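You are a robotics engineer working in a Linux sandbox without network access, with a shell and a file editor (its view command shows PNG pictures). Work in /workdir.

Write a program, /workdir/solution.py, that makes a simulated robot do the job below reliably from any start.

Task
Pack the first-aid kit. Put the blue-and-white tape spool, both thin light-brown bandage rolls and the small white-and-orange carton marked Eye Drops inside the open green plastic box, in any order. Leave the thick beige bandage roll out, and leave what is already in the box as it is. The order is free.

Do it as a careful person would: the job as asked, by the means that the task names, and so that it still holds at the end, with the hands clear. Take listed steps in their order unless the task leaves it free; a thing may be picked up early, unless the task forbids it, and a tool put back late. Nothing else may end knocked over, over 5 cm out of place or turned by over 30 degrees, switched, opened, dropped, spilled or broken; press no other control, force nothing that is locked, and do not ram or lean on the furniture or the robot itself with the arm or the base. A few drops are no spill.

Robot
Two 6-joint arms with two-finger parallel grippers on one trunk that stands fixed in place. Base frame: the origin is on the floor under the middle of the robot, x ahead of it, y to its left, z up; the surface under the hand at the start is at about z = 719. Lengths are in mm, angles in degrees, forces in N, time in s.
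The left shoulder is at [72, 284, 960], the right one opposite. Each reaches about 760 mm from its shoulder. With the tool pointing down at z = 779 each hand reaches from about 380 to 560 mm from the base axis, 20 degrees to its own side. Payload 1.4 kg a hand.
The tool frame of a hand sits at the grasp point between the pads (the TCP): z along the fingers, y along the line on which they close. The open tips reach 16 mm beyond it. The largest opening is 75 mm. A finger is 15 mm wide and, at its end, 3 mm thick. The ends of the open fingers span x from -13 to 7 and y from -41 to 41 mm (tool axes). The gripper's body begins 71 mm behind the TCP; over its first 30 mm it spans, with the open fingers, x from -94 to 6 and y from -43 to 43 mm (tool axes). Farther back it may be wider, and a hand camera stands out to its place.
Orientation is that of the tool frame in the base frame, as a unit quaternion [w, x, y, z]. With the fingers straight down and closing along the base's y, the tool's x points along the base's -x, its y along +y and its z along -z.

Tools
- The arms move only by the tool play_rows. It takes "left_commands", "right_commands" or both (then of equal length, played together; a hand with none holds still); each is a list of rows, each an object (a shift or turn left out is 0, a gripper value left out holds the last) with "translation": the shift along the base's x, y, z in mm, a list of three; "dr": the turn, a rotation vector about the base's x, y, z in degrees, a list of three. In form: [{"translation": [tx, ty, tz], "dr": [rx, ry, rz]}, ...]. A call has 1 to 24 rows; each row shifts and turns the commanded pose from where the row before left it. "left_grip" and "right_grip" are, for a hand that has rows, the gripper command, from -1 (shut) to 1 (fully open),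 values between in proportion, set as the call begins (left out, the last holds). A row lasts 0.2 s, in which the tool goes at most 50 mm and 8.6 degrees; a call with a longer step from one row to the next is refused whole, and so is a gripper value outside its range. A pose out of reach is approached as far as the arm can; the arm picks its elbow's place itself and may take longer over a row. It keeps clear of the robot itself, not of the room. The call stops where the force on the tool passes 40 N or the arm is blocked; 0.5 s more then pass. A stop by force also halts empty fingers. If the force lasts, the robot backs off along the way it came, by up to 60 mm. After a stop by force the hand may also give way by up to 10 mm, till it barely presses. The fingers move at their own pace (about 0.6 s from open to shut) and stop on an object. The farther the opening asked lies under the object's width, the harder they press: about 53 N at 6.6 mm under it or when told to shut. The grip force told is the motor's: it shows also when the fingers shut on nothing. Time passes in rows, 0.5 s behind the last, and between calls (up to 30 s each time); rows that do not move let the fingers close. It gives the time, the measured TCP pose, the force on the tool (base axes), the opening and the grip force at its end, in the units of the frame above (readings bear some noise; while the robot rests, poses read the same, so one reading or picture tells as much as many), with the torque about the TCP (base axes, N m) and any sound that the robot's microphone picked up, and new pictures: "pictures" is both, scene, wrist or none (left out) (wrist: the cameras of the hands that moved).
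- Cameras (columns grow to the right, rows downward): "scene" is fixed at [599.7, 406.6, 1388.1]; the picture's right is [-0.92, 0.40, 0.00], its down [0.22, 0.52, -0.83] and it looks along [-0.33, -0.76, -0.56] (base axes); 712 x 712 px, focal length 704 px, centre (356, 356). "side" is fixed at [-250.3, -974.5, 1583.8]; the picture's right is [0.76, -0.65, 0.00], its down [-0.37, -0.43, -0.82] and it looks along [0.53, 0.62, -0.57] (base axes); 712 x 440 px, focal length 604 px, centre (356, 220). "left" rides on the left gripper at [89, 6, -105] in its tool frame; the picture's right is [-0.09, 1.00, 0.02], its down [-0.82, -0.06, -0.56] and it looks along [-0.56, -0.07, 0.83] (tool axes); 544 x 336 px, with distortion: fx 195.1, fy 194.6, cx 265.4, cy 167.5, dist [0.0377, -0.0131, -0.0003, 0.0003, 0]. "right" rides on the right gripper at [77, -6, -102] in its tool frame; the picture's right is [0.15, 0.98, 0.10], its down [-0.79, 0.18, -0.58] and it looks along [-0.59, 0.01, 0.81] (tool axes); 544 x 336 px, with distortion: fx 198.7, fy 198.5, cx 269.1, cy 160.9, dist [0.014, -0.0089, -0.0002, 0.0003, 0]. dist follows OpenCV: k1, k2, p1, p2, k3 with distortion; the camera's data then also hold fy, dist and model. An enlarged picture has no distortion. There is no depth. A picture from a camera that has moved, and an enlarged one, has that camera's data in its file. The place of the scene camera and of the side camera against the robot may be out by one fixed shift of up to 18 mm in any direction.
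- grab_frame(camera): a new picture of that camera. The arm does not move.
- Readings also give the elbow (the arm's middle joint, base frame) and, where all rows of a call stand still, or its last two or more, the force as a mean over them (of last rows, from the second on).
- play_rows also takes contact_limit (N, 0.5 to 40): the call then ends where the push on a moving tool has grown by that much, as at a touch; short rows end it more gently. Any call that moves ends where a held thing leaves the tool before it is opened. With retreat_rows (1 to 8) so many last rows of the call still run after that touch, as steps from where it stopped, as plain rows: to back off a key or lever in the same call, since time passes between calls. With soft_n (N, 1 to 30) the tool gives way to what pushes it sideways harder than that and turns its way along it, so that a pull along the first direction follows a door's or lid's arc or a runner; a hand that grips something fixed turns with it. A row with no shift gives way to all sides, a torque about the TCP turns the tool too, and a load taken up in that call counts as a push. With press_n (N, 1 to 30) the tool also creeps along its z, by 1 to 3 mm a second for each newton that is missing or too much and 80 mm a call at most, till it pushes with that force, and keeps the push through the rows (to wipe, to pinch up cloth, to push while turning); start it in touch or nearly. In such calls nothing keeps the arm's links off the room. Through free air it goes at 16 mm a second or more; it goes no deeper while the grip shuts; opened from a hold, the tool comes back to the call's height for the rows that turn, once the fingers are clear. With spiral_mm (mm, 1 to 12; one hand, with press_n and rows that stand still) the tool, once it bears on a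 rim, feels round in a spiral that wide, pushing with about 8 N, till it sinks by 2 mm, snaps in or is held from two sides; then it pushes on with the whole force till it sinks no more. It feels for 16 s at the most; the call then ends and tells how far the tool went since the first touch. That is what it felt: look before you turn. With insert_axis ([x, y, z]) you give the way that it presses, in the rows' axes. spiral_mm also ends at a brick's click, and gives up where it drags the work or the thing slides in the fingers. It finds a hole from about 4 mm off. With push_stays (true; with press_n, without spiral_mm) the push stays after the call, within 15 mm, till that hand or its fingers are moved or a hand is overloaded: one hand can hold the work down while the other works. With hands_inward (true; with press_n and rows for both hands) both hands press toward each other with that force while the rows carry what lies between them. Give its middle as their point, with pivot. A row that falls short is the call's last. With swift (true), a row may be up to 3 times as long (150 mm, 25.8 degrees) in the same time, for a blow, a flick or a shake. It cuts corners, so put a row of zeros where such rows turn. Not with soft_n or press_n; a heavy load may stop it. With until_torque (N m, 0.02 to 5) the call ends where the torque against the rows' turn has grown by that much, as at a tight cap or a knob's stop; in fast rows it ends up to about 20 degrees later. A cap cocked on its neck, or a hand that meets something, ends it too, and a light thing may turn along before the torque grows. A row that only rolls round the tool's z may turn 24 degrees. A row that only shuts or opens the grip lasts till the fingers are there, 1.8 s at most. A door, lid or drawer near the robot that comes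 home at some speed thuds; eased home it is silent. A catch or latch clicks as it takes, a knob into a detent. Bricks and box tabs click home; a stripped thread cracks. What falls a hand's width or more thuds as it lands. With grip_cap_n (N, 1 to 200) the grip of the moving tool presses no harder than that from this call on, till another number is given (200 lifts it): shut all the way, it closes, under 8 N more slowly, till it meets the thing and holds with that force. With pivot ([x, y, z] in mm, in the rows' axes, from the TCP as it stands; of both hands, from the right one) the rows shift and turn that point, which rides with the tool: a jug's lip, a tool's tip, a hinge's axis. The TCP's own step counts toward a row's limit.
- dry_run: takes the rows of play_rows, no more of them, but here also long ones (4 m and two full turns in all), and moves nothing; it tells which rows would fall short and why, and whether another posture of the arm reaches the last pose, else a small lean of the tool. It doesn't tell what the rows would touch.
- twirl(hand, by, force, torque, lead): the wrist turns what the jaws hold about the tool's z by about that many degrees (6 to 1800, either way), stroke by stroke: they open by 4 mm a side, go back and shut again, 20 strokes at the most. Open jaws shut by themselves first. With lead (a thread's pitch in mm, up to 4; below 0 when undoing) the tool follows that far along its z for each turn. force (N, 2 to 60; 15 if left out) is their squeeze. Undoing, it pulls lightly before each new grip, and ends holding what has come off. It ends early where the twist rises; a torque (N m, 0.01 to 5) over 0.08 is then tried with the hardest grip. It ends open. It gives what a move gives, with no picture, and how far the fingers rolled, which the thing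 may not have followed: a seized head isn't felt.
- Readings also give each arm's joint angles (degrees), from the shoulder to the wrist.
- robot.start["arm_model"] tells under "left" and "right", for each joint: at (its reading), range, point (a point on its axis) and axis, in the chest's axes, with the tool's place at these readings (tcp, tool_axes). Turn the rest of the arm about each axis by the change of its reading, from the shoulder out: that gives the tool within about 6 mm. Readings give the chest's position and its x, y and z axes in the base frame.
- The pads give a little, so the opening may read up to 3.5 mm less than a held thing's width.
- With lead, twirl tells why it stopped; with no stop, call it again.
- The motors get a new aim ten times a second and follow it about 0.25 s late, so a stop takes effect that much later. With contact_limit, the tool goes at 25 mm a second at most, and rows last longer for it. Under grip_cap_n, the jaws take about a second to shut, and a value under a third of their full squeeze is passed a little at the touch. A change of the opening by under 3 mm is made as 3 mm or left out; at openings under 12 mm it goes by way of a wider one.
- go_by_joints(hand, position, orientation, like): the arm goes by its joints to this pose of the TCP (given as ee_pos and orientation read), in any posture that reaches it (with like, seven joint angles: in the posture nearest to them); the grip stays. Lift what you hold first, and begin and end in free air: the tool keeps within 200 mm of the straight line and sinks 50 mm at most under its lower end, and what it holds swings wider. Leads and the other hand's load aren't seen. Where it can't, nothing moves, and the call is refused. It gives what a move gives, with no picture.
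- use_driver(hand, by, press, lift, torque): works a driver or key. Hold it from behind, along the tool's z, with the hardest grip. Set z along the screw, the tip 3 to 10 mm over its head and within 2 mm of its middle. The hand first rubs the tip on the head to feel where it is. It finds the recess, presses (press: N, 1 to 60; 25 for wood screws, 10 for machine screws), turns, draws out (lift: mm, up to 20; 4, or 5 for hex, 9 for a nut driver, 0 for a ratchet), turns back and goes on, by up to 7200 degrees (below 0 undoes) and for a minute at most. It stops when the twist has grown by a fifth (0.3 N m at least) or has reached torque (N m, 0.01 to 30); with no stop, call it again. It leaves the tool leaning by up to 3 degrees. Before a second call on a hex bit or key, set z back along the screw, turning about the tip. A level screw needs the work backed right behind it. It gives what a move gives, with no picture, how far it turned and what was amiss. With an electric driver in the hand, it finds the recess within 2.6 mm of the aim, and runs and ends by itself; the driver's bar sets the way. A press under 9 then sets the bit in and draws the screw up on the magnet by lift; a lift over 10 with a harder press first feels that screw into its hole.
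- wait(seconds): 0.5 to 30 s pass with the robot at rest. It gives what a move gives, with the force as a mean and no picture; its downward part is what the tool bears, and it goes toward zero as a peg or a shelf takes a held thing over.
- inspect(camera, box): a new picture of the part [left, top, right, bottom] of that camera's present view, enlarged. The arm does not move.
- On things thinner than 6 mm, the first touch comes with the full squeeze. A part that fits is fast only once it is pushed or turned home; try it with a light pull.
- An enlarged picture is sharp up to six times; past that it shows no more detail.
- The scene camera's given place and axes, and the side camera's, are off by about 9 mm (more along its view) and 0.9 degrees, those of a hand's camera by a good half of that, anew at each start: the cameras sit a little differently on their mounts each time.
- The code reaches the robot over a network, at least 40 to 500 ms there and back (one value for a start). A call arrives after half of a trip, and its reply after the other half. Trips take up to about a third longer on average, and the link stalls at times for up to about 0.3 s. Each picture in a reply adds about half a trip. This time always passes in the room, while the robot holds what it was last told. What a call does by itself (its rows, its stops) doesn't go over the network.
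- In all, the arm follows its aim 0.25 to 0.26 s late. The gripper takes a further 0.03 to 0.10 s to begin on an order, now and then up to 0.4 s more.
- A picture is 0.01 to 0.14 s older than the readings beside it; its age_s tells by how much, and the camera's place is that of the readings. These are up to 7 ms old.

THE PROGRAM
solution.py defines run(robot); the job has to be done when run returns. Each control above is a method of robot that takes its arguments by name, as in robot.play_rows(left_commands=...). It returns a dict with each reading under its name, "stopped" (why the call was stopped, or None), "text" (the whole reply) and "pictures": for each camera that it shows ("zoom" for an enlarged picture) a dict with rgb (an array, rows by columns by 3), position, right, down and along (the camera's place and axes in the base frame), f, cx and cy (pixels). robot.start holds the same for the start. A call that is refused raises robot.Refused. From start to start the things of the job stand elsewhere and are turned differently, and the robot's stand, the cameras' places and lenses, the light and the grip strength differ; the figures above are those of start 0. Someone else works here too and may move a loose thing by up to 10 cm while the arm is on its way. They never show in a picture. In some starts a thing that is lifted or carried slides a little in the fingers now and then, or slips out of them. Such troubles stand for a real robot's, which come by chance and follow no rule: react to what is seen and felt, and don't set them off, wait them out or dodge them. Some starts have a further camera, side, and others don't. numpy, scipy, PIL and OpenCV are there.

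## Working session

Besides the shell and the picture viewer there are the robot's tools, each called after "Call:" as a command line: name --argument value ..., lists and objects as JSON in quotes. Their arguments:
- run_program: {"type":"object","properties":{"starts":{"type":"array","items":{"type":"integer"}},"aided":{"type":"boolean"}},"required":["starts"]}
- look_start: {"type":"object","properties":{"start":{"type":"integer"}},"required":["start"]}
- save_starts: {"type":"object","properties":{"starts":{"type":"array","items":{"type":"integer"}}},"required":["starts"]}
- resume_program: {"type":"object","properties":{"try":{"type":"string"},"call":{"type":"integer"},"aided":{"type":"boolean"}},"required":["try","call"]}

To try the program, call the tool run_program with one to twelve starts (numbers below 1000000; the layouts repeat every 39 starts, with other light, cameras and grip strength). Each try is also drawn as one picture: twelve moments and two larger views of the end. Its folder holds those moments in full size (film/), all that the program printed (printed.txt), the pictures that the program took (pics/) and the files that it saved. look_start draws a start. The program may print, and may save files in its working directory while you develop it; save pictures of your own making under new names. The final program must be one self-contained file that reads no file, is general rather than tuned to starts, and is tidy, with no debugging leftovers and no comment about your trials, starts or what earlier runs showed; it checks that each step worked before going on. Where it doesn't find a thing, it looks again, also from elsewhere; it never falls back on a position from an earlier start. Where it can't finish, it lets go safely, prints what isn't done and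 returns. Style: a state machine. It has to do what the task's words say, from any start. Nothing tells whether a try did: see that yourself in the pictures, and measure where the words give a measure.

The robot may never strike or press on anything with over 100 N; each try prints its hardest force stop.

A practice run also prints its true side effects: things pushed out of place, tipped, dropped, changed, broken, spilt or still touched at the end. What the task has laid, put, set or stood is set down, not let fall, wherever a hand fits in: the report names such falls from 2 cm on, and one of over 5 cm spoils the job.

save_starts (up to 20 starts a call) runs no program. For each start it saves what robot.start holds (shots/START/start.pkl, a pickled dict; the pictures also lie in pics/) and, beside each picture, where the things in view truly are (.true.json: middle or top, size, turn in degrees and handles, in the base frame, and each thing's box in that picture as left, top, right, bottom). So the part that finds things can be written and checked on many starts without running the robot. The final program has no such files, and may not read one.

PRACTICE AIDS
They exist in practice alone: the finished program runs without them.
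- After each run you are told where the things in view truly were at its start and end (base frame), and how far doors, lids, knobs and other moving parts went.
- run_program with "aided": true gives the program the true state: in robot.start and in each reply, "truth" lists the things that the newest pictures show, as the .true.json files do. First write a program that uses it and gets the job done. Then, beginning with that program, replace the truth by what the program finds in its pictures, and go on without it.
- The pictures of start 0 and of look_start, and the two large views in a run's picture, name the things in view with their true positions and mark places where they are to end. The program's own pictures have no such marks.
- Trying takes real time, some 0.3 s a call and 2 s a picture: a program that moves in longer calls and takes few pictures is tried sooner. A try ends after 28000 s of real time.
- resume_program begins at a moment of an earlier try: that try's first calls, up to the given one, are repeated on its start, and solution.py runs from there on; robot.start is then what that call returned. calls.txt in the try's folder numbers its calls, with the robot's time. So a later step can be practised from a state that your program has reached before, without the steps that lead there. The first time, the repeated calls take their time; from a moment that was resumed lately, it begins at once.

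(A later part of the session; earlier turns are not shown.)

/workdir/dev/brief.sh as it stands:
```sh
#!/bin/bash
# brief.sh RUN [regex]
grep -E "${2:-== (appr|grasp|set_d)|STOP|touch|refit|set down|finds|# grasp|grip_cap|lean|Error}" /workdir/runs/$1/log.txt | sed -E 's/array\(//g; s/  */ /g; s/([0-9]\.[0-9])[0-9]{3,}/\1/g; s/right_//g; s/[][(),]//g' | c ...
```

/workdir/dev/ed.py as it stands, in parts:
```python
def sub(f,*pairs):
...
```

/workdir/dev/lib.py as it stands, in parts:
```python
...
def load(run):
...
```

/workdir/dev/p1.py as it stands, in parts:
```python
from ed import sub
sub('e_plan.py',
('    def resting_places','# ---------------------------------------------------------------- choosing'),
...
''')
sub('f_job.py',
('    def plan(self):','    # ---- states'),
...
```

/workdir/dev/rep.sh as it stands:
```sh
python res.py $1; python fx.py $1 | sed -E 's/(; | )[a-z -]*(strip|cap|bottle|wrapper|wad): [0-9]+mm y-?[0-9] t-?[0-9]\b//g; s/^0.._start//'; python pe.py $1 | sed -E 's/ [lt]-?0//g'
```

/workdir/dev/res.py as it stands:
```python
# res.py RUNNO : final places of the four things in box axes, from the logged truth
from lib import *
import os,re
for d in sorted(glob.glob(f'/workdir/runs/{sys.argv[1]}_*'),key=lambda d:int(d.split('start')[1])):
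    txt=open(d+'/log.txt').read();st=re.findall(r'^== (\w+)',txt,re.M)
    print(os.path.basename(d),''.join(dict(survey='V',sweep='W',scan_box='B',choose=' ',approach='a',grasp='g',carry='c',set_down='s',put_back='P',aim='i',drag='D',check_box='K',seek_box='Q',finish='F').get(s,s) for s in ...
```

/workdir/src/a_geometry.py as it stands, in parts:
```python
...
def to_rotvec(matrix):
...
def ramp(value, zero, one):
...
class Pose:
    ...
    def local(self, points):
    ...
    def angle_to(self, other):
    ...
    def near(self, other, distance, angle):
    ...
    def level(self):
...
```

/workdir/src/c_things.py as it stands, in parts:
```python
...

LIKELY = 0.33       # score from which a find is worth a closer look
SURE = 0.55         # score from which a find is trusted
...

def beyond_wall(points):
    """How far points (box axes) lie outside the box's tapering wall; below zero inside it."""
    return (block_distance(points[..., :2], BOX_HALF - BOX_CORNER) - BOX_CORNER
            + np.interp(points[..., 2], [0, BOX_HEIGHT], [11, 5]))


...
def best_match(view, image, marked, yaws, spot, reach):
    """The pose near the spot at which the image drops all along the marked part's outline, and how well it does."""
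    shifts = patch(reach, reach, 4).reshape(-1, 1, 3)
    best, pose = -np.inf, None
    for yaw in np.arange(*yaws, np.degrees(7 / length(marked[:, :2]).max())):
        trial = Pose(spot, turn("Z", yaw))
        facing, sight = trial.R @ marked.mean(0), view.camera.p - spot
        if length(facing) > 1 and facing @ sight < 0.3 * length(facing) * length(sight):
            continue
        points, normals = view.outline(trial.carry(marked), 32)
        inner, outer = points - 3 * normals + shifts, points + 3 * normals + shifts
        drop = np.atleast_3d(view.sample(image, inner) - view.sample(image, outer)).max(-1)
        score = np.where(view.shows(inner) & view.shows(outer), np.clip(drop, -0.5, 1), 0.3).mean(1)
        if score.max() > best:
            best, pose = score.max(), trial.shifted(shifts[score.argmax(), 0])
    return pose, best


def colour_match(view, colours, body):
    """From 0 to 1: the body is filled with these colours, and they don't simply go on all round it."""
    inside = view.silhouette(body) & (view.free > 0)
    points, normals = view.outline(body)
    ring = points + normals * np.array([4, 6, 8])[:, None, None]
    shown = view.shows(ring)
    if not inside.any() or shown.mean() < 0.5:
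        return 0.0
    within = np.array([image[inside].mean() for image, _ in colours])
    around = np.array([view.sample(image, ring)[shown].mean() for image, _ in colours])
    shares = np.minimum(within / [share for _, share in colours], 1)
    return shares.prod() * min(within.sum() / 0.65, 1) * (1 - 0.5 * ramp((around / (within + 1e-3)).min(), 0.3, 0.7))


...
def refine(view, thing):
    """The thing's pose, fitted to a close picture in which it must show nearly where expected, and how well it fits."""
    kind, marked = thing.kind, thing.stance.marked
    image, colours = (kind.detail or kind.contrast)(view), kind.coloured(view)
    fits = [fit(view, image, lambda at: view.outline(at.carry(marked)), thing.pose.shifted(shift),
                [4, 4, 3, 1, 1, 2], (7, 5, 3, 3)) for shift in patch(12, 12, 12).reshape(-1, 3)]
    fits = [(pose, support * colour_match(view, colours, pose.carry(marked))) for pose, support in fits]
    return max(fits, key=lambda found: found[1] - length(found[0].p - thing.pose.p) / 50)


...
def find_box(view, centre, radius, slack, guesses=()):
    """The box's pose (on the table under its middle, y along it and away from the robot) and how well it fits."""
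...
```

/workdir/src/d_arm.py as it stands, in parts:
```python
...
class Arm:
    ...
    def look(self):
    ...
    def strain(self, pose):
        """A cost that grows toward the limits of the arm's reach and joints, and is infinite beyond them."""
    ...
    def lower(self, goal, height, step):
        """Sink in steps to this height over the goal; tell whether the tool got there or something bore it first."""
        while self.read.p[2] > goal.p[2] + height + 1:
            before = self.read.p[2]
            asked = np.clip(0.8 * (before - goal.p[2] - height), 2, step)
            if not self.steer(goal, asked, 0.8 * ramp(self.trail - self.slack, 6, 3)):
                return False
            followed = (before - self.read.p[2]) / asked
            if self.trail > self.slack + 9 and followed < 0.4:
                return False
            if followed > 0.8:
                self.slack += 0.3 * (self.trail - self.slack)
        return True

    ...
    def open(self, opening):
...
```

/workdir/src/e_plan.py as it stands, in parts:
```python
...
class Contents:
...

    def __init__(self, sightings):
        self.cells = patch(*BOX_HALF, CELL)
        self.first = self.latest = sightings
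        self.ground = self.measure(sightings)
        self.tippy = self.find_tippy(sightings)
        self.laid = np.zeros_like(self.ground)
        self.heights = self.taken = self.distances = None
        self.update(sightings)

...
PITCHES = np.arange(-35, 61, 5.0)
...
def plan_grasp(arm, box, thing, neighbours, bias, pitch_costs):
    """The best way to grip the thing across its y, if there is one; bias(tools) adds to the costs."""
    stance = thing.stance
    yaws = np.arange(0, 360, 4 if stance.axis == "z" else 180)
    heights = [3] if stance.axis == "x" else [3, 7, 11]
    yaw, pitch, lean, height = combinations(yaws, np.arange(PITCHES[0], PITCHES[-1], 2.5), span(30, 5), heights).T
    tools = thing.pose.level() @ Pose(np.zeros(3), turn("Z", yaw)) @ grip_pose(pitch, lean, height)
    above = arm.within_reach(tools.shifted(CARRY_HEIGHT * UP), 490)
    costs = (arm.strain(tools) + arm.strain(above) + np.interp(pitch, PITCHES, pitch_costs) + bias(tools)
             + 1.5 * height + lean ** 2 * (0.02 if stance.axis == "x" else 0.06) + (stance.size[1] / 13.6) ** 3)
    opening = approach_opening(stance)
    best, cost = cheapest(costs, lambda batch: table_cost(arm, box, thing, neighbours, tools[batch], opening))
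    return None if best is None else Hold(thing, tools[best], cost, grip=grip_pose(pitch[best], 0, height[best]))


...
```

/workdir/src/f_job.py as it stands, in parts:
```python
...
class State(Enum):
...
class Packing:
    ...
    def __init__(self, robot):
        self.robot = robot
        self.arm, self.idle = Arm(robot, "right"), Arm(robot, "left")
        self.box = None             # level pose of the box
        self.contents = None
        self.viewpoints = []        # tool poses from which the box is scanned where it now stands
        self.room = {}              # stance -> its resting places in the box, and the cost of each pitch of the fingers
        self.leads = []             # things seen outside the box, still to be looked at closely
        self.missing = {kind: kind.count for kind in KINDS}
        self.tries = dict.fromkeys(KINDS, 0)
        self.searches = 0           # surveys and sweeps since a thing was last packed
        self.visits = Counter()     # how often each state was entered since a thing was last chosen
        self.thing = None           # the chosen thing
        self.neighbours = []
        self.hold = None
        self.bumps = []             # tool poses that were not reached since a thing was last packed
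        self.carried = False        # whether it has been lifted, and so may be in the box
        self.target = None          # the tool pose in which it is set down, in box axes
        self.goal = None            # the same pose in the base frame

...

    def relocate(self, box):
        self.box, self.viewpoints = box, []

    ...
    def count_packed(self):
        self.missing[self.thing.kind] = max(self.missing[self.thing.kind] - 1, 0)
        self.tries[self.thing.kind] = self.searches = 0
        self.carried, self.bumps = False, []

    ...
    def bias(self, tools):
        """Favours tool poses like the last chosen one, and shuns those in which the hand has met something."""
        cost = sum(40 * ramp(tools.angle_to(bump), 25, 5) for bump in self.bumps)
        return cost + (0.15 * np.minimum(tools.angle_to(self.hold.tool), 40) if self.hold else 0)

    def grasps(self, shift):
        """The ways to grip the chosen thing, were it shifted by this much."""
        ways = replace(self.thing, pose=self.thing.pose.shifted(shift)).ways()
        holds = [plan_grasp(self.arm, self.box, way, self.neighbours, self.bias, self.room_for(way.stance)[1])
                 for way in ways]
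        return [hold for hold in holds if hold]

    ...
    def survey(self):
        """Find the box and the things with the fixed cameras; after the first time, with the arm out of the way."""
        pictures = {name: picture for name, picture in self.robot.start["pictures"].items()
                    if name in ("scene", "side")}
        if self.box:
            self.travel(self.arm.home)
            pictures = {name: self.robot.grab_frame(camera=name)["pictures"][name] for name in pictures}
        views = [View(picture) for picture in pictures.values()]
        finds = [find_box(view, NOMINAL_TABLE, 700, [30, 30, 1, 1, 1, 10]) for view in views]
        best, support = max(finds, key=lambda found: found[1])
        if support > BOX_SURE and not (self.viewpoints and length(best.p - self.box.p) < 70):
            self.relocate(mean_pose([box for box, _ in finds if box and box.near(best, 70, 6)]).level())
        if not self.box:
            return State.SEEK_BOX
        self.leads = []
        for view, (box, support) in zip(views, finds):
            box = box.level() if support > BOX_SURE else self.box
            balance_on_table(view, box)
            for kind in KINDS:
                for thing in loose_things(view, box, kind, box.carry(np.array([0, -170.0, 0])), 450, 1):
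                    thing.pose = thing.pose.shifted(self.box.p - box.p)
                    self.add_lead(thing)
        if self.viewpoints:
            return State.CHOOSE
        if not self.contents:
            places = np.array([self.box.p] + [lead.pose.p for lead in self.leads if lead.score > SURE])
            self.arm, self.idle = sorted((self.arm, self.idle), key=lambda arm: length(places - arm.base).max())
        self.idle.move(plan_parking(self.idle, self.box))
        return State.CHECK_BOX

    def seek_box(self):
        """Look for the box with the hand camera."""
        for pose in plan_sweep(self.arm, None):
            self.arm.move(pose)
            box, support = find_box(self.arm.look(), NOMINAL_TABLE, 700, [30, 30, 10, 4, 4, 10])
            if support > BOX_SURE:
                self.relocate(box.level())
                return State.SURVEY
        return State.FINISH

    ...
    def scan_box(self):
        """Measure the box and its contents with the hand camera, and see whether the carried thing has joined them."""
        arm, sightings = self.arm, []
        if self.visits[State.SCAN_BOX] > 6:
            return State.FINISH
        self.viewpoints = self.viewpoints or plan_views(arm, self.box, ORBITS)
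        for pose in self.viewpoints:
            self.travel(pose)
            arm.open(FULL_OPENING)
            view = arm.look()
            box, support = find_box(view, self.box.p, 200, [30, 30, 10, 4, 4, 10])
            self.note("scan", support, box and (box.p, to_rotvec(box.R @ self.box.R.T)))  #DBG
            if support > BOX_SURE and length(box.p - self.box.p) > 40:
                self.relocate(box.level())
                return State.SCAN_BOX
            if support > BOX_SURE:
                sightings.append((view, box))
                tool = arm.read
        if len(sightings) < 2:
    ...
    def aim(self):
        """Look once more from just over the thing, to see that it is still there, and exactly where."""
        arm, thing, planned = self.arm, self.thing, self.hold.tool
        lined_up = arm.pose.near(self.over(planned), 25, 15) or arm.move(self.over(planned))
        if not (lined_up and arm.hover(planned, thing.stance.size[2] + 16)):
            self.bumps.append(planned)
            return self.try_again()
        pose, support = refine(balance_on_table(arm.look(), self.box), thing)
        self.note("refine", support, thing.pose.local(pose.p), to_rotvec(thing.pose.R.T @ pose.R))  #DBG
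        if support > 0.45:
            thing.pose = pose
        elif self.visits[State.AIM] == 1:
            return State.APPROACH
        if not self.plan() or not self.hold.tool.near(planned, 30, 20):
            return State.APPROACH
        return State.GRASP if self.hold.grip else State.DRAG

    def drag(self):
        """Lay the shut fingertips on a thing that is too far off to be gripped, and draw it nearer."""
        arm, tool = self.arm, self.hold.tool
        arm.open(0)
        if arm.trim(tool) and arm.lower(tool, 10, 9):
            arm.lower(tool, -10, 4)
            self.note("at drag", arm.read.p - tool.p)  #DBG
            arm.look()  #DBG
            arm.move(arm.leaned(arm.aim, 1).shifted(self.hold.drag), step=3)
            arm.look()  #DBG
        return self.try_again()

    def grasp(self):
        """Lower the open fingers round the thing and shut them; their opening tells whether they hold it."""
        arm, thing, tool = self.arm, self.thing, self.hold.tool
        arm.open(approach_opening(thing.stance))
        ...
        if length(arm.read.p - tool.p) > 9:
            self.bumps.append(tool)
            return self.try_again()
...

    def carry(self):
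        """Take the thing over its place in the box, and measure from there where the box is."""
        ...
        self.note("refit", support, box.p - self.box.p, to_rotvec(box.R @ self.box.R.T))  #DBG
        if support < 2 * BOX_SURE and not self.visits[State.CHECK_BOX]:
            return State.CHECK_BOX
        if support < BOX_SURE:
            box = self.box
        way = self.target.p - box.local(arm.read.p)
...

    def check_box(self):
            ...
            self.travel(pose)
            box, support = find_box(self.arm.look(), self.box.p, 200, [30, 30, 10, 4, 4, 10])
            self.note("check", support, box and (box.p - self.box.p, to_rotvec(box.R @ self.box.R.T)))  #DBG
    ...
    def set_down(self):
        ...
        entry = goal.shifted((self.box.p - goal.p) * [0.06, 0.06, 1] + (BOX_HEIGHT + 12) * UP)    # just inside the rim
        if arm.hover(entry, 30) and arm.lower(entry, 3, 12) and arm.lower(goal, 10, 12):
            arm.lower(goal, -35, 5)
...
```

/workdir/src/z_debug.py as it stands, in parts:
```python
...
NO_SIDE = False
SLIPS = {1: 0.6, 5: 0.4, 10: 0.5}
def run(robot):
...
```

```bash
cd /workdir/dev && python - <<'E'
from ed import sub
sub('c_things.py','''    if not inside.any() or shown.mean() < 0.5:
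''','''    if not inside.any() or shown.mean() < least_shown:
''','def colour_match(view, colours, body):','def colour_match(view, colours, body, least_shown=0.5):',
'pose.carry(marked))) for pose, support in fits]','pose.carry(marked), 0.25)) for pose, support in fits]')
sub('e_plan.py','''    costs = (arm.strain(tools) + arm.strain(above) + np.interp(pitch, PITCHES, pitch_costs) + bias(tools)
''','''    screened = ramp(beyond_wall(box.local((tools @ arm.eye).p)), 15, -5)    # the box's rim is in the camera's way
    costs = (arm.strain(tools) + arm.strain(above) + np.interp(pitch, PITCHES, pitch_costs) + bias(tools) + 25 * screened
''')
sub('f_job.py',('        """Favours tool poses like','\n\n    def grasps'),'''        """Shuns tool poses that have failed; favours those like the last chosen one, the more so once it is aimed."""
        cost = sum(40 * ramp(tools.angle_to(miss), 25, 5) for miss in self.misses)
        change = tools.angle_to(self.hold.tool) if self.hold else 0
        return cost + 6 * ramp(change, 0, 40) + 40 * ramp(change, 20, 40) * bool(self.visits[State.AIM])''',
'self.bumps = []             # tool poses that were not reached since','self.misses = []            # tool poses that have failed since',
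'self.carried, self.bumps =','self.carried, self.misses =','self.bumps.append(planned)','self.misses.append(planned)','self.bumps.append(tool)','self.misses.append(tool)',
'''    def relocate(self, box):''','''    def sight_box(self):
        """A view from the hand camera, and the box's pose in it; None if it fits too poorly for where it would be."""
        view = self.arm.look()
        box, support = find_box(view, self.box.p, 200, HAND_SLACK, [self.box])
        self.note("sight", support, box and (box.p - self.box.p, to_rotvec(box.R @ self.box.R.T)))  #DBG
        expected = box and box.near(self.box, 40, 12)
        return view, box if support > (BOX_LIKELY if expected else BOX_SURE) else None

    def relocate(self, box):''',
('            view = arm.look()\n            box, support = find_box(view, self.box.p','                self.relocate(box.level())\n                return State.SCAN_BOX'),'''            view, box = self.sight_box()
            if box and not box.near(self.box, 40, 12):
''','''            if support > BOX_SURE:
                sightings''','''            if box:
                sightings''',
('            box, support = find_box(self.arm.look(), self.box.p','                continue\n            if not self.contents and'),'''            _, box = self.sight_box()
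            if not box:
''','NOMINAL_TABLE, 700, [30, 30, 10, 4, 4, 10])','NOMINAL_TABLE, 700, HAND_SLACK)','700, [30, 30, 1, 1, 1, 10])','700, FIXED_SLACK)',
'if support > BOX_SURE and not (self.viewpoints','if support > BOX_LIKELY and not (self.viewpoints',
'box.level() if support > BOX_SURE else','box.level() if support > BOX_LIKELY and box.near(self.box, 70, 15) else',
'if support < 2 * BOX_SURE and','if support < BOX_SURE and','''        if support < BOX_SURE:
            box = self.box''','''        if support < BOX_LIKELY:
            box = self.box''')
sub('c_things.py',('LIKELY = 0.33','\n\n\ndef beyond_wall'),'''LIKELY, SURE = 0.33, 0.55           # scores from which a find is worth a closer look, and from which it is trusted
BOX_LIKELY, BOX_SURE = 0.4, 0.8     # the same for the share of the box's lip that fits a picture
FIXED_SLACK = (30, 30, 1, 1, 1, 10)     # how far a fit of the box may stray from its guess, with a fixed camera
HAND_SLACK = (30, 30, 10, 4, 4, 10)     # and with the hand camera''')
sub('z_debug.py','SLIPS = {1: 0.6, 5: 0.4, 10: 0.5}','SLIPS = {}')
E
grep -n "BOX_SURE\|BOX_LIKELY\|bumps" ../src/*.py | cut -c1-170; for s in 85 87; do bash brief.sh 018_start$s 'STOP|gain|touch' 130; done
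```

```text
../src/c_things.py:110:BOX_LIKELY, BOX_SURE = 0.4, 0.8     # the same for the share of the box's lip that fits a picture
../src/f_job.py:88:        return view, box if support > (BOX_LIKELY if expected else BOX_SURE) else None
../src/f_job.py:167:        if support > BOX_LIKELY and not (self.viewpoints and length(best.p - self.box.p) < 70):
../src/f_job.py:173:            box = box.level() if support > BOX_LIKELY and box.near(self.box, 70, 15) else self.box
../src/f_job.py:192:            if support > BOX_SURE:
../src/f_job.py:349:        if support < BOX_SURE and not self.visits[State.CHECK_BOX]:
../src/f_job.py:351:        if support < BOX_LIKELY:
 # gain 0.0
 28 r t=72.2 n=13 p= 461.3 -243.7 811.3 lag= 13.1 1.4 -66.6 F= 2.3 1.2 -1.7 o=0.0 g=0.1 STOP INJECTED SLIP 
 # gain 0.0
 # touch 10.49  2.1 -0.9 1.4
 # gain 3042.0
 105 r t=210.5 n=14 p=301.5 -20.9 778.5 lag= 3.5 5.6 -38.6 F= 0.1 0.7 -2.0 o=0.0 g=0.0 STOP INJECTED SLIP 
 # gain 0.0
 # touch 6.49  2.2 -0.2 3.6
 # gain 2511.0
 # touch 10.27  3.6 -0.6 0.4
 # gain 3348.0
 226 r t=432.2 n=14 p= 655.2 -238.7 797.6 lag= 7.0 -2.1 -63.1 F= 6.4 1.9 -1.3 o=0.0 g=40.8 STOP INJECTED SLIP 
 # gain 0.0
 # touch 13.74  0.6 -0.2 2.2
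 # gain 1827.0
 # gain 0.0
 31 r t=72.1 n=13 p= 490.1 -226.2 803.6 lag= 10.9 0.5 -62.8 F= 1.4 0.2 -1.7 o=0.8 g=0.0 STOP INJECTED SLIP 
 # gain 0.0
 # touch -2.64 -5.1 3.2 67.4
 69 r t=150.3 n=6 p= 643.5 -421.8 840.3 lag= -2.0 -1.3 -23.6 F=-3.4 1.4 0.7 o=0.0 g=0.1 STOP INJECTED SLIP 
 # gain 3150.0
 # touch -1.93  3.6 -1.0 0.9
 # gain 2286.0
 # touch -1.53  2.1 -1.0 -1.2
 # gain 513.0
 184 r t=366.2 n=11 p= 709.6 -237.2 798.5 lag= 2.1 2.5 -40.1 F=-1.4 -0.2 0.5 o=0.0 g=46.5 STOP INJECTED SLIP 
 # gain 0.0
 # touch 1.25  2.7 0.3 -11.7
 # gain 2070.0
```

```bash
cd /workdir/dev && bash brief.sh 018_start87 '.' 150 | grep -B22 -m1 'touch'; python show.py 018_start87 3 544 aim set_down carry >/dev/null; python - <<'E'
import pickle
D=pickle.load(open('../runs/018_start87/log.pkl','rb'))['log']
print([(e['n'],e['state']) for e in D if 'pic' in e and 40<e['n']<70])
E
```

```text
 51 r t=115.0 n=4 p= 556.0 -118.6 768.2 lag=-5.0 -0.0 -1.1 F=-2.1 -0.8 2.5 o=51.0 g=0.1 
 52 r t=116.4 n=4 p= 558.3 -118.5 760.3 lag=-5.8 -0.7 -1.9 F=-0.9 0.6 1.6 o=51.0 g=0.1 
 53 r t=117.8 n=4 p= 558.9 -118.7 752.2 lag=-4.8 -0.9 -2.3 F=-0.4 0.2 2.4 o=51.0 g=0.0 
 54 r t=119.2 n=4 p= 556.8 -120.0 742.7 lag=-3.2 -0.2 -2.2 F=-2.6 0.1 1.7 o=51.0 g=0.1 
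 55 r t=120.5 n=3 p= 557.9 -119.2 741.0 lag=-5.0 -1.3 -9.3 F=-2.4 -0.6 1.3 o=51.0 g=0.1 
 # at grasp -0.5 -0.2 -0.7
 56 r t=124.2 n=6 p= 559.1 -118.3 741.7 lag= -4.9 -1.4 -11.2 F=0.5 0.2 1.6 o=24.5 g=8.3 grip_cap_n=12.00 grip=-1.00 
 cpu 0.03
== carry bandage roll
 # set down 15.28 28.0 60.0 20.0 70.0 0.0 0.0 158.0 36.0 51.0 514.0
 57 r t=127.6 n=14 p= 535.5 -126.9 856.8 lag= 18.7 7.2 -126.3 F=-2.5 -1.1 -3.4 o=24.5 g=7.8 
 58 r t=133.0 n=24 p= 623.4 -355.3 871.7 lag=-87.5 229.9 -8.8 F=-10.2 -1.1 -2.4 o=24.5 g=8.1 
 59 r t=135.5 n=9 p= 634.3 -412.3 871.8 lag=-13.2 55.0 -8.9 F=-5.3 0.5 -0.3 o=24.5 g=7.7 
 60 picture right
 # refit 1.0  2.5 -11.4 12.8  1.4 0.4 -0.1
 cpu 0.11
== set_down bandage roll
 61 r t=136.9 n=3 p= 636.3 -418.8 866.3 lag=-4.6 5.9 -3.4 F= 2.1 -0.5 -0.5 o=24.5 g=7.9 
 62 r t=138.1 n=3 p= 632.3 -418.8 853.4 lag= 2.2 -1.0 3.5 F= 3.4 1.2 -0.9 o=24.5 g=7.8 
 63 r t=139.4 n=3 p= 635.9 -419.4 865.6 lag= -4.6 -1.1 -10.2 F=-2.3 0.9 0.4 o=24.5 g=7.8 
 64 r t=141.4 n=7 p= 635.0 -419.3 824.6 lag=-2.3 -2.0 31.2 F= 5.2 1.3 -0.8 o=24.5 g=7.9 
 65 r t=143.0 n=5 p= 642.7 -421.8 823.1 lag=-6.6 -0.3 4.1 F=-3.5 1.2 0.0 o=24.5 g=8.0 
 # touch -2.64 -5.1 3.2 67.4
[(43, 'approach'), (48, 'aim'), (60, 'carry'), (66, 'set_down')]
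```

```bash
cd /workdir/dev && python - <<'E'
from ed import sub
sub('d_arm.py','self.trail > self.slack + 9 and','self.trail > self.slack + step + 4 and')
sub('f_job.py','arm.lower(entry, 3, 12) and arm.lower(goal, 10, 12)','arm.lower(entry, 3, 12) and arm.lower(goal, 10, 9)','arm.lower(tool, -10, 4)','arm.lower(tool, -10, 5)')
E
bash build.sh debug
```

```text
1516 lines
```

Call:
run_program --starts '[86,58,88,89,90,91,92,93,94,97]' --aided true

```text
start 86: the program ran to its end; ended at 393 s after 211 calls; force stops 0; side effects: none; picture: runs/019_start86/film.png
truly, at the start (base frame, mm): tape spool middle [708.0, -222.0, 736.0], turned -175.0 degrees; first-aid box middle [649.0, -366.0, 760.0], turned -128.0 degrees; bandage roll middle [562.0, -135.0, 736.0]; bandage roll middle [520.0, -234.0, 735.0]; eye drop carton middle [372.0, -273.0, 738.0], turned -23.0 degrees; plaster pack middle [487.0, -395.0, 729.0], turned -140.0 degrees; tablet strip middle [493.0, -403.0, 737.0], turned -140.0 degrees; left bench drawer middle [234.0, -314.0, 594.0], slid to 0.0 (shut 0.0, open 330.0); antiseptic bottle middle [585.0, -315.0, 739.0], turned -38.0 degrees; tube cap middle [527.0, -489.0, 734.0], turned -32.0 degrees; ointment tube middle [548.0, -456.0, 729.0], turned -32.0 degrees; bottle cap middle [611.0, -281.0, 739.0], turned -38.0 degrees; medicine spoon middle [593.0, -388.0, 730.0], turned -127.0 degrees
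truly, at the end (base frame, mm): tape spool middle [589.0, -323.0, 763.0], turned 172.0 degrees; first-aid box middle [648.0, -367.0, 760.0], turned -130.0 degrees; bandage roll middle [679.0, -356.0, 769.0]; bandage roll middle [686.0, -427.0, 743.0]; eye drop carton middle [617.0, -363.0, 747.0], turned -39.0 degrees; plaster pack middle [487.0, -395.0, 729.0], turned -140.0 degrees; tablet strip middle [493.0, -403.0, 737.0], turned -140.0 degrees; left bench drawer middle [234.0, -314.0, 594.0], slid to 0.0 (shut 0.0, open 330.0); antiseptic bottle middle [584.0, -313.0, 739.0], turned -37.0 degrees; tube cap middle [527.0, -489.0, 734.0], turned -32.0 degrees; ointment tube middle [548.0, -456.0, 729.0], turned -32.0 degrees; bottle cap middle [610.0, -278.0, 739.0], turned -37.0 degrees
truly, parts that move: left bench drawer slides from 0 (shut) to 330 (open) mm: 0 at the start, 0 to 0 on the way, 0 at the end

start 58: the program ran to its end; ended at 427 s after 201 calls; force stops 0; side effects: none; picture: runs/019_start58/film.png
truly, at the start (base frame, mm): tape spool middle [649.0, -361.0, 727.0], turned -117.0 degrees; first-aid box middle [577.0, -470.0, 751.0], turned -139.0 degrees; bandage roll middle [535.0, -227.0, 727.0]; bandage roll middle [474.0, -316.0, 726.0]; eye drop carton middle [367.0, -287.0, 729.0], turned -136.0 degrees; tablet strip middle [419.0, -477.0, 728.0], turned -147.0 degrees; plaster pack middle [414.0, -468.0, 719.0], turned -147.0 degrees; antiseptic bottle middle [523.0, -408.0, 729.0], turned -49.0 degrees; ointment tube middle [461.0, -540.0, 720.0], turned -43.0 degrees; tube cap middle [434.0, -569.0, 725.0], turned -43.0 degrees; medicine spoon middle [517.0, -482.0, 720.0], turned -137.0 degrees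; short tablet strip middle [580.0, -386.0, 733.0], turned 41.0 degrees; vitamin strip middle [552.0, -462.0, 720.0], turned -138.0 degrees; cut tablet strip middle [566.0, -414.0, 720.0], turned -139.0 degrees; crepe bandage middle [502.0, -573.0, 736.0]; empty foil wrapper middle [555.0, -493.0, 723.0], its own corners [[539.0, -465.0, 723.0], [523.0, -491.0, 723.0], [572.0, -522.0, 722.0], [588.0, -495.0, 722.0]], 100% lying open
truly, at the end (base frame, mm): tape spool middle [510.0, -403.0, 765.0], turned -116.0 degrees; first-aid box middle [573.0, -467.0, 751.0], turned -139.0 degrees; bandage roll middle [592.0, -526.0, 734.0]; bandage roll middle [601.0, -463.0, 759.0]; eye drop carton middle [545.0, -468.0, 738.0], turned 132.0 degrees; tablet strip middle [419.0, -477.0, 728.0], turned -147.0 degrees; plaster pack middle [414.0, -468.0, 719.0], turned -147.0 degrees; antiseptic bottle middle [520.0, -404.0, 729.0], turned -49.0 degrees; ointment tube middle [461.0, -540.0, 720.0], turned -43.0 degrees; tube cap middle [434.0, -569.0, 725.0], turned -43.0 degrees; medicine spoon middle [513.0, -478.0, 720.0], turned -138.0 degrees; short tablet strip middle [576.0, -382.0, 733.0], turned 41.0 degrees; vitamin strip middle [552.0, -460.0, 720.0], turned -138.0 degrees; crepe bandage middle [502.0, -573.0, 736.0]; empty foil wrapper middle [552.0, -490.0, 723.0], its own corners [[536.0, -461.0, 723.0], [519.0, -487.0, 724.0], [567.0, -519.0, 722.0], [584.0, -493.0, 723.0]], 100% lying open; tablet strip middle [590.0, -308.0, 717.0], turned -45.0 degrees
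truly, parts that move: left bench drawer slides from 0 (shut) to 330 (open) mm: 0 at the start, 0 to 0 on the way, 0 at the end

start 88: the program ran to its end; ended at 455 s after 217 calls; force stops 0; side effects: none; picture: runs/019_start88/film.png
truly, at the start (base frame, mm): tape spool middle [730.0, -244.0, 725.0], turned -123.0 degrees; first-aid box middle [634.0, -376.0, 749.0], turned -132.0 degrees; bandage roll middle [564.0, -139.0, 724.0]; bandage roll middle [515.0, -235.0, 724.0]; eye drop carton middle [318.0, -115.0, 727.0], turned 91.0 degrees; tablet strip middle [486.0, -411.0, 725.0], turned -130.0 degrees; plaster pack middle [478.0, -404.0, 717.0], turned -131.0 degrees; tube cap middle [504.0, -490.0, 723.0], turned -36.0 degrees; ointment tube middle [527.0, -458.0, 718.0], turned -36.0 degrees; antiseptic bottle middle [574.0, -320.0, 727.0], turned -42.0 degrees; medicine spoon middle [577.0, -394.0, 718.0], turned -130.0 degrees; crepe bandage middle [572.0, -486.0, 734.0]; bottle cap middle [603.0, -288.0, 727.0], turned -42.0 degrees; vitamin strip middle [609.0, -371.0, 718.0], turned -131.0 degrees; empty foil wrapper middle [616.0, -401.0, 721.0], its own corners [[596.0, -374.0, 721.0], [583.0, -402.0, 721.0], [635.0, -427.0, 720.0], [649.0, -399.0, 720.0]], 100% lying open; cut tablet strip middle [617.0, -320.0, 717.0], turned -132.0 degrees
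truly, at the end (base frame, mm): tape spool middle [565.0, -318.0, 752.0], turned -148.0 degrees; first-aid box middle [635.0, -375.0, 749.0], turned -132.0 degrees; bandage roll middle [662.0, -358.0, 758.0]; bandage roll middle [669.0, -440.0, 731.0]; eye drop carton middle [614.0, -381.0, 736.0], turned -42.0 degrees; tablet strip middle [486.0, -411.0, 725.0], turned -130.0 degrees; plaster pack middle [478.0, -404.0, 717.0], turned -131.0 degrees; tube cap middle [504.0, -490.0, 723.0], turned -36.0 degrees; ointment tube middle [527.0, -458.0, 718.0], turned -36.0 degrees; antiseptic bottle middle [577.0, -321.0, 727.0], turned -41.0 degrees; medicine spoon middle [578.0, -394.0, 718.0], turned -130.0 degrees; crepe bandage middle [572.0, -486.0, 734.0]; bottle cap middle [605.0, -288.0, 727.0], turned -41.0 degrees; vitamin strip middle [612.0, -371.0, 718.0], turned -131.0 degrees; empty foil wrapper middle [615.0, -401.0, 721.0], its own corners [[596.0, -374.0, 721.0], [582.0, -402.0, 721.0], [634.0, -428.0, 720.0], [648.0, -400.0, 721.0]], 100% lying open; cut tablet strip middle [618.0, -321.0, 717.0], turned -131.0 degrees

start 89: the program ran to its end; ended at 411 s after 198 calls; force stops 0; side effects: none; picture: runs/019_start89/film.png
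truly, at the start (base frame, mm): tape spool middle [675.0, -277.0, 729.0], turned -8.0 degrees; first-aid box middle [596.0, -405.0, 753.0], turned -132.0 degrees; bandage roll middle [527.0, -168.0, 729.0]; bandage roll middle [477.0, -263.0, 728.0]; eye drop carton middle [304.0, -101.0, 731.0], turned 94.0 degrees; plaster pack middle [436.0, -430.0, 722.0], turned -127.0 degrees; tablet strip middle [444.0, -437.0, 730.0], turned -127.0 degrees; antiseptic bottle middle [536.0, -349.0, 732.0], turned -42.0 degrees; tube cap middle [465.0, -518.0, 727.0], turned -37.0 degrees; ointment tube middle [488.0, -487.0, 722.0], turned -37.0 degrees; bottle cap middle [565.0, -317.0, 732.0], turned -42.0 degrees; medicine spoon middle [538.0, -423.0, 723.0], turned -131.0 degrees; short tablet strip middle [589.0, -320.0, 735.0], turned 47.0 degrees; cut tablet strip middle [579.0, -349.0, 722.0], turned -132.0 degrees; vitamin strip middle [570.0, -399.0, 722.0], turned -132.0 degrees; crepe bandage middle [533.0, -515.0, 738.0]
truly, at the end (base frame, mm): tape spool middle [528.0, -352.0, 757.0], turned -11.0 degrees; first-aid box middle [596.0, -405.0, 753.0], turned -132.0 degrees; bandage roll middle [614.0, -393.0, 762.0]; bandage roll middle [628.0, -467.0, 736.0]; eye drop carton middle [561.0, -397.0, 740.0], turned -43.0 degrees; plaster pack middle [436.0, -430.0, 722.0], turned -127.0 degrees; tablet strip middle [444.0, -437.0, 730.0], turned -127.0 degrees; antiseptic bottle middle [535.0, -348.0, 732.0], turned -41.0 degrees; tube cap middle [465.0, -518.0, 727.0], turned -37.0 degrees; ointment tube middle [488.0, -487.0, 722.0], turned -37.0 degrees; bottle cap middle [563.0, -315.0, 732.0], turned -41.0 degrees; medicine spoon middle [538.0, -423.0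, 723.0], turned -131.0 degrees; short tablet strip middle [589.0, -321.0, 735.0], turned 47.0 degrees; cut tablet strip middle [579.0, -349.0, 722.0], turned -132.0 degrees; vitamin strip middle [571.0, -400.0, 722.0], turned -132.0 degrees; crepe bandage middle [533.0, -515.0, 738.0]

start 90: the program ran to its end; ended at 413 s after 215 calls; force stops 0; side effects: none; picture: runs/019_start90/film.png
truly, at the start (base frame, mm): tape spool middle [706.0, -198.0, 736.0], turned 91.0 degrees; first-aid box middle [633.0, -338.0, 760.0], turned -128.0 degrees; bandage roll middle [547.0, -107.0, 736.0]; bandage roll middle [504.0, -205.0, 735.0]; eye drop carton middle [350.0, -27.0, 738.0], turned -61.0 degrees; plaster pack middle [475.0, -372.0, 729.0], turned -131.0 degrees; tablet strip middle [482.0, -379.0, 737.0], turned -131.0 degrees; antiseptic bottle middle [569.0, -287.0, 739.0], turned -38.0 degrees; tube cap middle [511.0, -461.0, 734.0], turned -32.0 degrees; ointment tube middle [532.0, -427.0, 729.0], turned -32.0 degrees; medicine spoon middle [577.0, -360.0, 730.0], turned -127.0 degrees; short tablet strip middle [620.0, -254.0, 742.0], turned 51.0 degrees; cut tablet strip middle [612.0, -284.0, 729.0], turned -128.0 degrees; vitamin strip middle [607.0, -335.0, 729.0], turned -127.0 degrees; crepe bandage middle [578.0, -452.0, 745.0]; empty foil wrapper middle [616.0, -364.0, 733.0], its own corners [[595.0, -339.0, 732.0], [584.0, -368.0, 733.0], [637.0, -389.0, 732.0], [649.0, -360.0, 731.0]], 100% lying open
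truly, at the end (base frame, mm): tape spool middle [572.0, -292.0, 764.0], turned 97.0 degrees; first-aid box middle [637.0, -336.0, 760.0], turned -129.0 degrees; bandage roll middle [663.0, -323.0, 769.0]; bandage roll middle [682.0, -390.0, 742.0]; eye drop carton middle [603.0, -330.0, 747.0], turned 140.0 degrees; plaster pack middle [475.0, -372.0, 729.0], turned -131.0 degrees; tablet strip middle [482.0, -379.0, 737.0], turned -131.0 degrees; antiseptic bottle middle [573.0, -284.0, 739.0], turned -38.0 degrees; tube cap middle [511.0, -461.0, 734.0], turned -32.0 degrees; ointment tube middle [532.0, -427.0, 729.0], turned -32.0 degrees; medicine spoon middle [580.0, -358.0, 730.0], turned -127.0 degrees; short tablet strip middle [626.0, -252.0, 742.0], turned 53.0 degrees; cut tablet strip middle [616.0, -282.0, 729.0], turned -128.0 degrees; vitamin strip middle [613.0, -333.0, 729.0], turned -128.0 degrees; crepe bandage middle [578.0, -452.0, 745.0]; tablet strip middle [616.0, -176.0, 726.0], turned -34.0 degrees

start 91: the program ran to its end; ended at 472 s after 210 calls; force stops 0; side effects: none; picture: runs/019_start91/film.png
truly, at the start (base frame, mm): tape spool middle [706.0, -255.0, 734.0], turned 135.0 degrees; first-aid box middle [640.0, -372.0, 758.0], turned -135.0 degrees; bandage roll middle [581.0, -133.0, 734.0]; bandage roll middle [527.0, -226.0, 733.0]; eye drop carton middle [357.0, -7.0, 736.0], turned 172.0 degrees; plaster pack middle [480.0, -387.0, 727.0], turned -149.0 degrees; tablet strip middle [485.0, -397.0, 735.0], turned -149.0 degrees; antiseptic bottle middle [582.0, -314.0, 737.0], turned -45.0 degrees; tube cap middle [504.0, -480.0, 732.0], turned -39.0 degrees; ointment tube middle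 [529.0, -450.0, 727.0], turned -39.0 degrees; left bench drawer middle [234.0, -271.0, 592.0], slid to 0.0 (shut 0.0, open 330.0); medicine spoon middle [581.0, -388.0, 728.0], turned -133.0 degrees; bottle cap middle [612.0, -284.0, 737.0], turned -45.0 degrees; crepe bandage middle [572.0, -480.0, 743.0]; vitamin strip middle [614.0, -366.0, 727.0], turned -134.0 degrees; short tablet strip middle [637.0, -288.0, 740.0], turned 45.0 degrees
truly, at the end (base frame, mm): tape spool middle [572.0, -323.0, 762.0], turned 139.0 degrees; first-aid box middle [637.0, -372.0, 758.0], turned -135.0 degrees; bandage roll middle [651.0, -425.0, 741.0]; bandage roll middle [670.0, -359.0, 767.0]; eye drop carton middle [598.0, -361.0, 745.0], turned -151.0 degrees; plaster pack middle [480.0, -387.0, 727.0], turned -149.0 degrees; tablet strip middle [485.0, -397.0, 735.0], turned -149.0 degrees; antiseptic bottle middle [580.0, -314.0, 737.0], turned -47.0 degrees; tube cap middle [504.0, -480.0, 732.0], turned -39.0 degrees; ointment tube middle [529.0, -450.0, 727.0], turned -39.0 degrees; left bench drawer middle [234.0, -271.0, 592.0], slid to 0.0 (shut 0.0, open 330.0); medicine spoon middle [579.0, -388.0, 728.0], turned -133.0 degrees; bottle cap middle [611.0, -285.0, 737.0], turned -47.0 degrees; short tablet strip middle [634.0, -287.0, 740.0], turned 45.0 degrees; vitamin strip middle [613.0, -366.0, 727.0], turned -134.0 degrees; crepe bandage middle [572.0, -480.0, 743.0]
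truly, parts that move: left bench drawer slides from 0 (shut) to 330 (open) mm: 0 at the start, 0 to 0 on the way, 0 at the end

start 92: the program ran to its end; ended at 453 s after 196 calls; force stops 0; side effects: none; picture: runs/019_start92/film.png
truly, at the start (base frame, mm): tape spool middle [709.0, -326.0, 731.0], turned 123.0 degrees; first-aid box middle [603.0, -435.0, 755.0], turned -140.0 degrees; bandage roll middle [564.0, -191.0, 731.0]; bandage roll middle [503.0, -280.0, 730.0]; eye drop carton middle [376.0, -104.0, 733.0], turned 44.0 degrees; plaster pack middle [439.0, -438.0, 723.0], turned -146.0 degrees; tablet strip middle [444.0, -447.0, 732.0], turned -146.0 degrees; antiseptic bottle middle [550.0, -372.0, 733.0], turned -49.0 degrees; tube cap middle [459.0, -531.0, 729.0], turned -44.0 degrees; ointment tube middle [486.0, -503.0, 724.0], turned -44.0 degrees; bottle cap middle [583.0, -344.0, 733.0], turned -49.0 degrees; medicine spoon middle [543.0, -446.0, 724.0], turned -138.0 degrees; vitamin strip middle [578.0, -427.0, 724.0], turned -139.0 degrees; crepe bandage middle [527.0, -536.0, 740.0]; short tablet strip middle [607.0, -351.0, 737.0], turned 40.0 degrees; cut tablet strip middle [593.0, -378.0, 724.0], turned -139.0 degrees
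truly, at the end (base frame, mm): tape spool middle [545.0, -367.0, 758.0], turned 100.0 degrees; first-aid box middle [605.0, -434.0, 755.0], turned -140.0 degrees; bandage roll middle [640.0, -418.0, 764.0]; bandage roll middle [631.0, -501.0, 737.0]; eye drop carton middle [573.0, -421.0, 742.0], turned -49.0 degrees; plaster pack middle [439.0, -438.0, 723.0], turned -146.0 degrees; tablet strip middle [444.0, -447.0, 732.0], turned -146.0 degrees; antiseptic bottle middle [553.0, -370.0, 733.0], turned -50.0 degrees; tube cap middle [459.0, -531.0, 729.0], turned -44.0 degrees; ointment tube middle [486.0, -503.0, 724.0], turned -44.0 degrees; medicine spoon middle [545.0, -444.0, 724.0], turned -139.0 degrees; bottle cap middle [585.0, -342.0, 733.0], turned -50.0 degrees; crepe bandage middle [527.0, -536.0, 740.0]; cut tablet strip middle [596.0, -377.0, 724.0], turned -140.0 degrees; short tablet strip middle [610.0, -349.0, 737.0], turned 40.0 degrees; empty foil wrapper middle [582.0, -457.0, 727.0], its own corners [[565.0, -429.0, 727.0], [549.0, -455.0, 728.0], [599.0, -485.0, 726.0], [615.0, -459.0, 726.0]], 100% lying open

start 93: the program ran to its end; ended at 493 s after 272 calls; force stops 0; side effects: none; picture: runs/019_start93/film.png
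truly, at the start (base frame, mm): tape spool middle [741.0, -122.0, 733.0], turned -131.0 degrees; first-aid box middle [659.0, -261.0, 757.0], turned -128.0 degrees; bandage roll middle [572.0, -31.0, 732.0]; bandage roll middle [530.0, -130.0, 731.0]; eye drop carton middle [447.0, -57.0, 735.0], turned 51.0 degrees; tablet strip middle [506.0, -306.0, 733.0], turned -154.0 degrees; plaster pack middle [502.0, -296.0, 725.0], turned -154.0 degrees; tube cap middle [538.0, -385.0, 730.0], turned -32.0 degrees; ointment tube middle [558.0, -352.0, 725.0], turned -32.0 degrees; antiseptic bottle middle [595.0, -211.0, 735.0], turned -38.0 degrees; medicine spoon middle [603.0, -284.0, 726.0], turned -126.0 degrees; bottle cap middle [621.0, -177.0, 735.0], turned -38.0 degrees; crepe bandage middle [605.0, -376.0, 741.0]; vitamin strip middle [633.0, -258.0, 726.0], turned -127.0 degrees; cut tablet strip middle [638.0, -208.0, 725.0], turned -128.0 degrees; short tablet strip middle [646.0, -178.0, 738.0], turned 52.0 degrees
truly, at the end (base frame, mm): tape spool middle [591.0, -205.0, 760.0], turned 178.0 degrees; first-aid box middle [663.0, -259.0, 757.0], turned -128.0 degrees; bandage roll middle [684.0, -244.0, 765.0]; bandage roll middle [708.0, -312.0, 739.0]; eye drop carton middle [629.0, -255.0, 744.0], turned -35.0 degrees; tablet strip middle [506.0, -306.0, 733.0], turned -154.0 degrees; plaster pack middle [502.0, -296.0, 725.0], turned -154.0 degrees; tube cap middle [538.0, -385.0, 730.0], turned -32.0 degrees; ointment tube middle [558.0, -352.0, 725.0], turned -32.0 degrees; antiseptic bottle middle [599.0, -208.0, 735.0], turned -38.0 degrees; medicine spoon middle [607.0, -282.0, 726.0], turned -126.0 degrees; crepe bandage middle [605.0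, -376.0, 741.0]; bottle cap middle [625.0, -174.0, 735.0], turned -38.0 degrees; vitamin strip middle [642.0, -255.0, 726.0], turned -128.0 degrees; cut tablet strip middle [643.0, -205.0, 725.0], turned -128.0 degrees; empty foil wrapper middle [646.0, -287.0, 729.0], its own corners [[624.0, -262.0, 728.0], [614.0, -292.0, 729.0], [668.0, -311.0, 728.0], [679.0, -282.0, 728.0]], 100% lying open

start 94: the program ran to its end; ended at 441 s after 197 calls; force stops 0; side effects: none; picture: runs/019_start94/film.png
truly, at the start (base frame, mm): tape spool middle [691.0, -239.0, 727.0], turned 116.0 degrees; first-aid box middle [600.0, -354.0, 751.0], turned -134.0 degrees; bandage roll middle [540.0, -115.0, 726.0]; bandage roll middle [487.0, -208.0, 726.0]; eye drop carton middle [512.0, -51.0, 729.0], turned -76.0 degrees; tablet strip middle [447.0, -376.0, 727.0], turned -131.0 degrees; plaster pack middle [440.0, -369.0, 719.0], turned -132.0 degrees; antiseptic bottle middle [542.0, -296.0, 729.0], turned -44.0 degrees; ointment tube middle [490.0, -432.0, 720.0], turned -39.0 degrees; tube cap middle [465.0, -463.0, 725.0], turned -39.0 degrees; bottle cap middle [573.0, -266.0, 729.0], turned -44.0 degrees; medicine spoon middle [542.0, -370.0, 720.0], turned -133.0 degrees; short tablet strip middle [597.0, -270.0, 733.0], turned 45.0 degrees; vitamin strip middle [575.0, -348.0, 720.0], turned -134.0 degrees; cut tablet strip middle [586.0, -298.0, 719.0], turned -134.0 degrees; crepe bandage middle [533.0, -462.0, 736.0]
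truly, at the end (base frame, mm): tape spool middle [528.0, -298.0, 754.0], turned 122.0 degrees; first-aid box middle [600.0, -354.0, 751.0], turned -135.0 degrees; bandage roll middle [627.0, -340.0, 760.0]; bandage roll middle [635.0, -409.0, 733.0]; eye drop carton middle [567.0, -347.0, 738.0], turned 137.0 degrees; tablet strip middle [447.0, -376.0, 727.0], turned -131.0 degrees; plaster pack middle [440.0, -369.0, 719.0], turned -132.0 degrees; antiseptic bottle middle [541.0, -296.0, 729.0], turned -43.0 degrees; ointment tube middle [490.0, -432.0, 720.0], turned -39.0 degrees; tube cap middle [465.0, -463.0, 725.0], turned -39.0 degrees; bottle cap middle [571.0, -265.0, 729.0], turned -43.0 degrees; medicine spoon middle [542.0, -370.0, 720.0], turned -133.0 degrees; short tablet strip middle [597.0, -270.0, 733.0], turned 45.0 degrees; cut tablet strip middle [586.0, -298.0, 719.0], turned -134.0 degrees; vitamin strip middle [577.0, -348.0, 720.0], turned -134.0 degrees; crepe bandage middle [533.0, -462.0, 736.0]

start 97: the program ran to its end; ended at 392 s after 208 calls; force stops 0; side effects: none; picture: runs/019_start97/film.png
truly, at the start (base frame, mm): tape spool middle [650.0, -360.0, 727.0], turned -117.0 degrees; first-aid box middle [577.0, -470.0, 751.0], turned -139.0 degrees; bandage roll middle [535.0, -227.0, 727.0]; bandage roll middle [475.0, -316.0, 726.0]; eye drop carton middle [367.0, -287.0, 729.0], turned -136.0 degrees; plaster pack middle [414.0, -468.0, 719.0], turned -147.0 degrees; tablet strip middle [419.0, -477.0, 728.0], turned -147.0 degrees; antiseptic bottle middle [523.0, -408.0, 729.0], turned -49.0 degrees; bottle cap middle [556.0, -380.0, 729.0], turned -49.0 degrees; ointment tube middle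 [461.0, -540.0, 720.0], turned -43.0 degrees; tube cap middle [434.0, -568.0, 725.0], turned -43.0 degrees; medicine spoon middle [518.0, -482.0, 720.0], turned -137.0 degrees; short tablet strip middle [580.0, -386.0, 733.0], turned 41.0 degrees; cut tablet strip middle [567.0, -413.0, 720.0], turned -139.0 degrees; tablet strip middle [590.0, -308.0, 717.0], turned -45.0 degrees; vitamin strip middle [552.0, -462.0, 720.0], turned -138.0 degrees
truly, at the end (base frame, mm): tape spool middle [507.0, -408.0, 755.0], turned -110.0 degrees; first-aid box middle [569.0, -470.0, 751.0], turned -138.0 degrees; bandage roll middle [592.0, -464.0, 759.0]; bandage roll middle [588.0, -537.0, 735.0]; eye drop carton middle [528.0, -457.0, 738.0], turned -156.0 degrees; plaster pack middle [414.0, -468.0, 719.0], turned -147.0 degrees; tablet strip middle [419.0, -477.0, 728.0], turned -147.0 degrees; antiseptic bottle middle [514.0, -407.0, 729.0], turned -48.0 degrees; bottle cap middle [546.0, -378.0, 729.0], turned -48.0 degrees; ointment tube middle [461.0, -540.0, 720.0], turned -43.0 degrees; short tablet strip middle [571.0, -386.0, 733.0], turned 43.0 degrees; tube cap middle [434.0, -568.0, 725.0], turned -43.0 degrees; medicine spoon middle [511.0, -483.0, 720.0], turned -137.0 degrees; cut tablet strip middle [559.0, -413.0, 720.0], turned -138.0 degrees; vitamin strip middle [546.0, -462.0, 720.0], turned -138.0 degrees; tablet strip middle [590.0, -308.0, 717.0], turned -45.0 degrees
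```

```bash
cd /workdir/dev && python res.py 019; python fx.py 019 | sed -E 's/(; | )[a-z -]*(strip|cap|bottle|wrapper|wad): [0-9]+mm y-?[0-9] t-?[0-9]\b//g; s/^0.._start//'
```

```text
019_start58 VKB aigcsB aigcsB aigcsB aigcsB V F 
019_start86 VKB aigcsB aaigcsB aaigcsB aigcsB V F 
019_start88 VKB aigcsB aiaaigcsB aigcsB aaigcsB V F 
019_start89 VKB aigcsB aigcsB aigcsB aigcsB V F 
019_start90 VKB aigcsB aigcsB aigcsB aig aigcsB V F 
019_start91 VKB aigcsB aigcsB aigcsB aigcsB V F 
019_start92 VKB aigcsB aigcsB aigcsB aigcsB V F 
019_start93 VKB aigcsB aigcsB aaigcsB aaiD aaiD aiD aigcsB V F 
019_start94 VKB aigcsB aigcsB aigcsB aigcsB V F 
019_start97 VKB aigcsB aigcsB aigcsB aigcsB V F 
58 band(-24,15,45)y99t0 band(24,57,20)y69t2 eye (22,-18,24)y91t0 tape(6,-90,51)y23t50 | first-aid box: 5mm y0 t0; medicine spoon: 6mm y-1 t0; cotton wool wad: 6mm y10 t3; tablet strip: 241mm y-78 t0
86 band(-28,17,46)y99t0 band(22,68,20)y91t1 eye (17,-26,24)y91t0 tape(4,-73,40)y122t5 |
88 band(-31,9,46)y98t2 band(26,69,19)y75t0 eye (19,-12,24)y90t0 tape(4,-90,40)y164t6 |
89 band(-21,5,46)y100t1 band(25,65,20)y65t1 eye (17,-31,24)y89t0 tape(6,-86,41)y121t4 |
90 band(-26,12,46)y100t1 band(14,69,19)y90t1 eye (17,-30,24)y89t1 tape(7,-78,41)y46t4 | first-aid box: 4mm y-1 t0; medicine spoon: 4mm y0 t0
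91 band(-33,14,46)y101t0 band(28,47,20)y68t1 eye (20,-35,24)y164t0 tape(11,-81,41)y94t2 | first-aid box: 3mm y0 t0; cotton wool wad: 9mm y35 t3
92 band(-37,10,46)y100t1 band(23,68,19)y69t0 eye (16,-31,24)y91t0 tape(3,-90,40)y60t5 |; medicine spoon: 3mm y-1 t0
93 band(-25,7,45)y104t1 band(14,68,19)y78t0 eye (18,-29,24)y93t0 tape(2,-90,40)y126t5 | first-aid box: 4mm y0 t0; medicine spoon: 4mm y0 t0
94 band(-29,9,46)y102t1 band(14,64,19)y132t0 eye (18,-28,24)y92t0 tape(11,-91,40)y77t5 |; tablet strip: 240mm y-90 t0
97 band(-21,11,45)y99t1 band(31,63,21)y74t3 eye (22,-37,24)y162t0 tape(5,-88,41)y28t5 | first-aid box: 8mm y1 t0; medicine spoon: 7mm y0 t0
```

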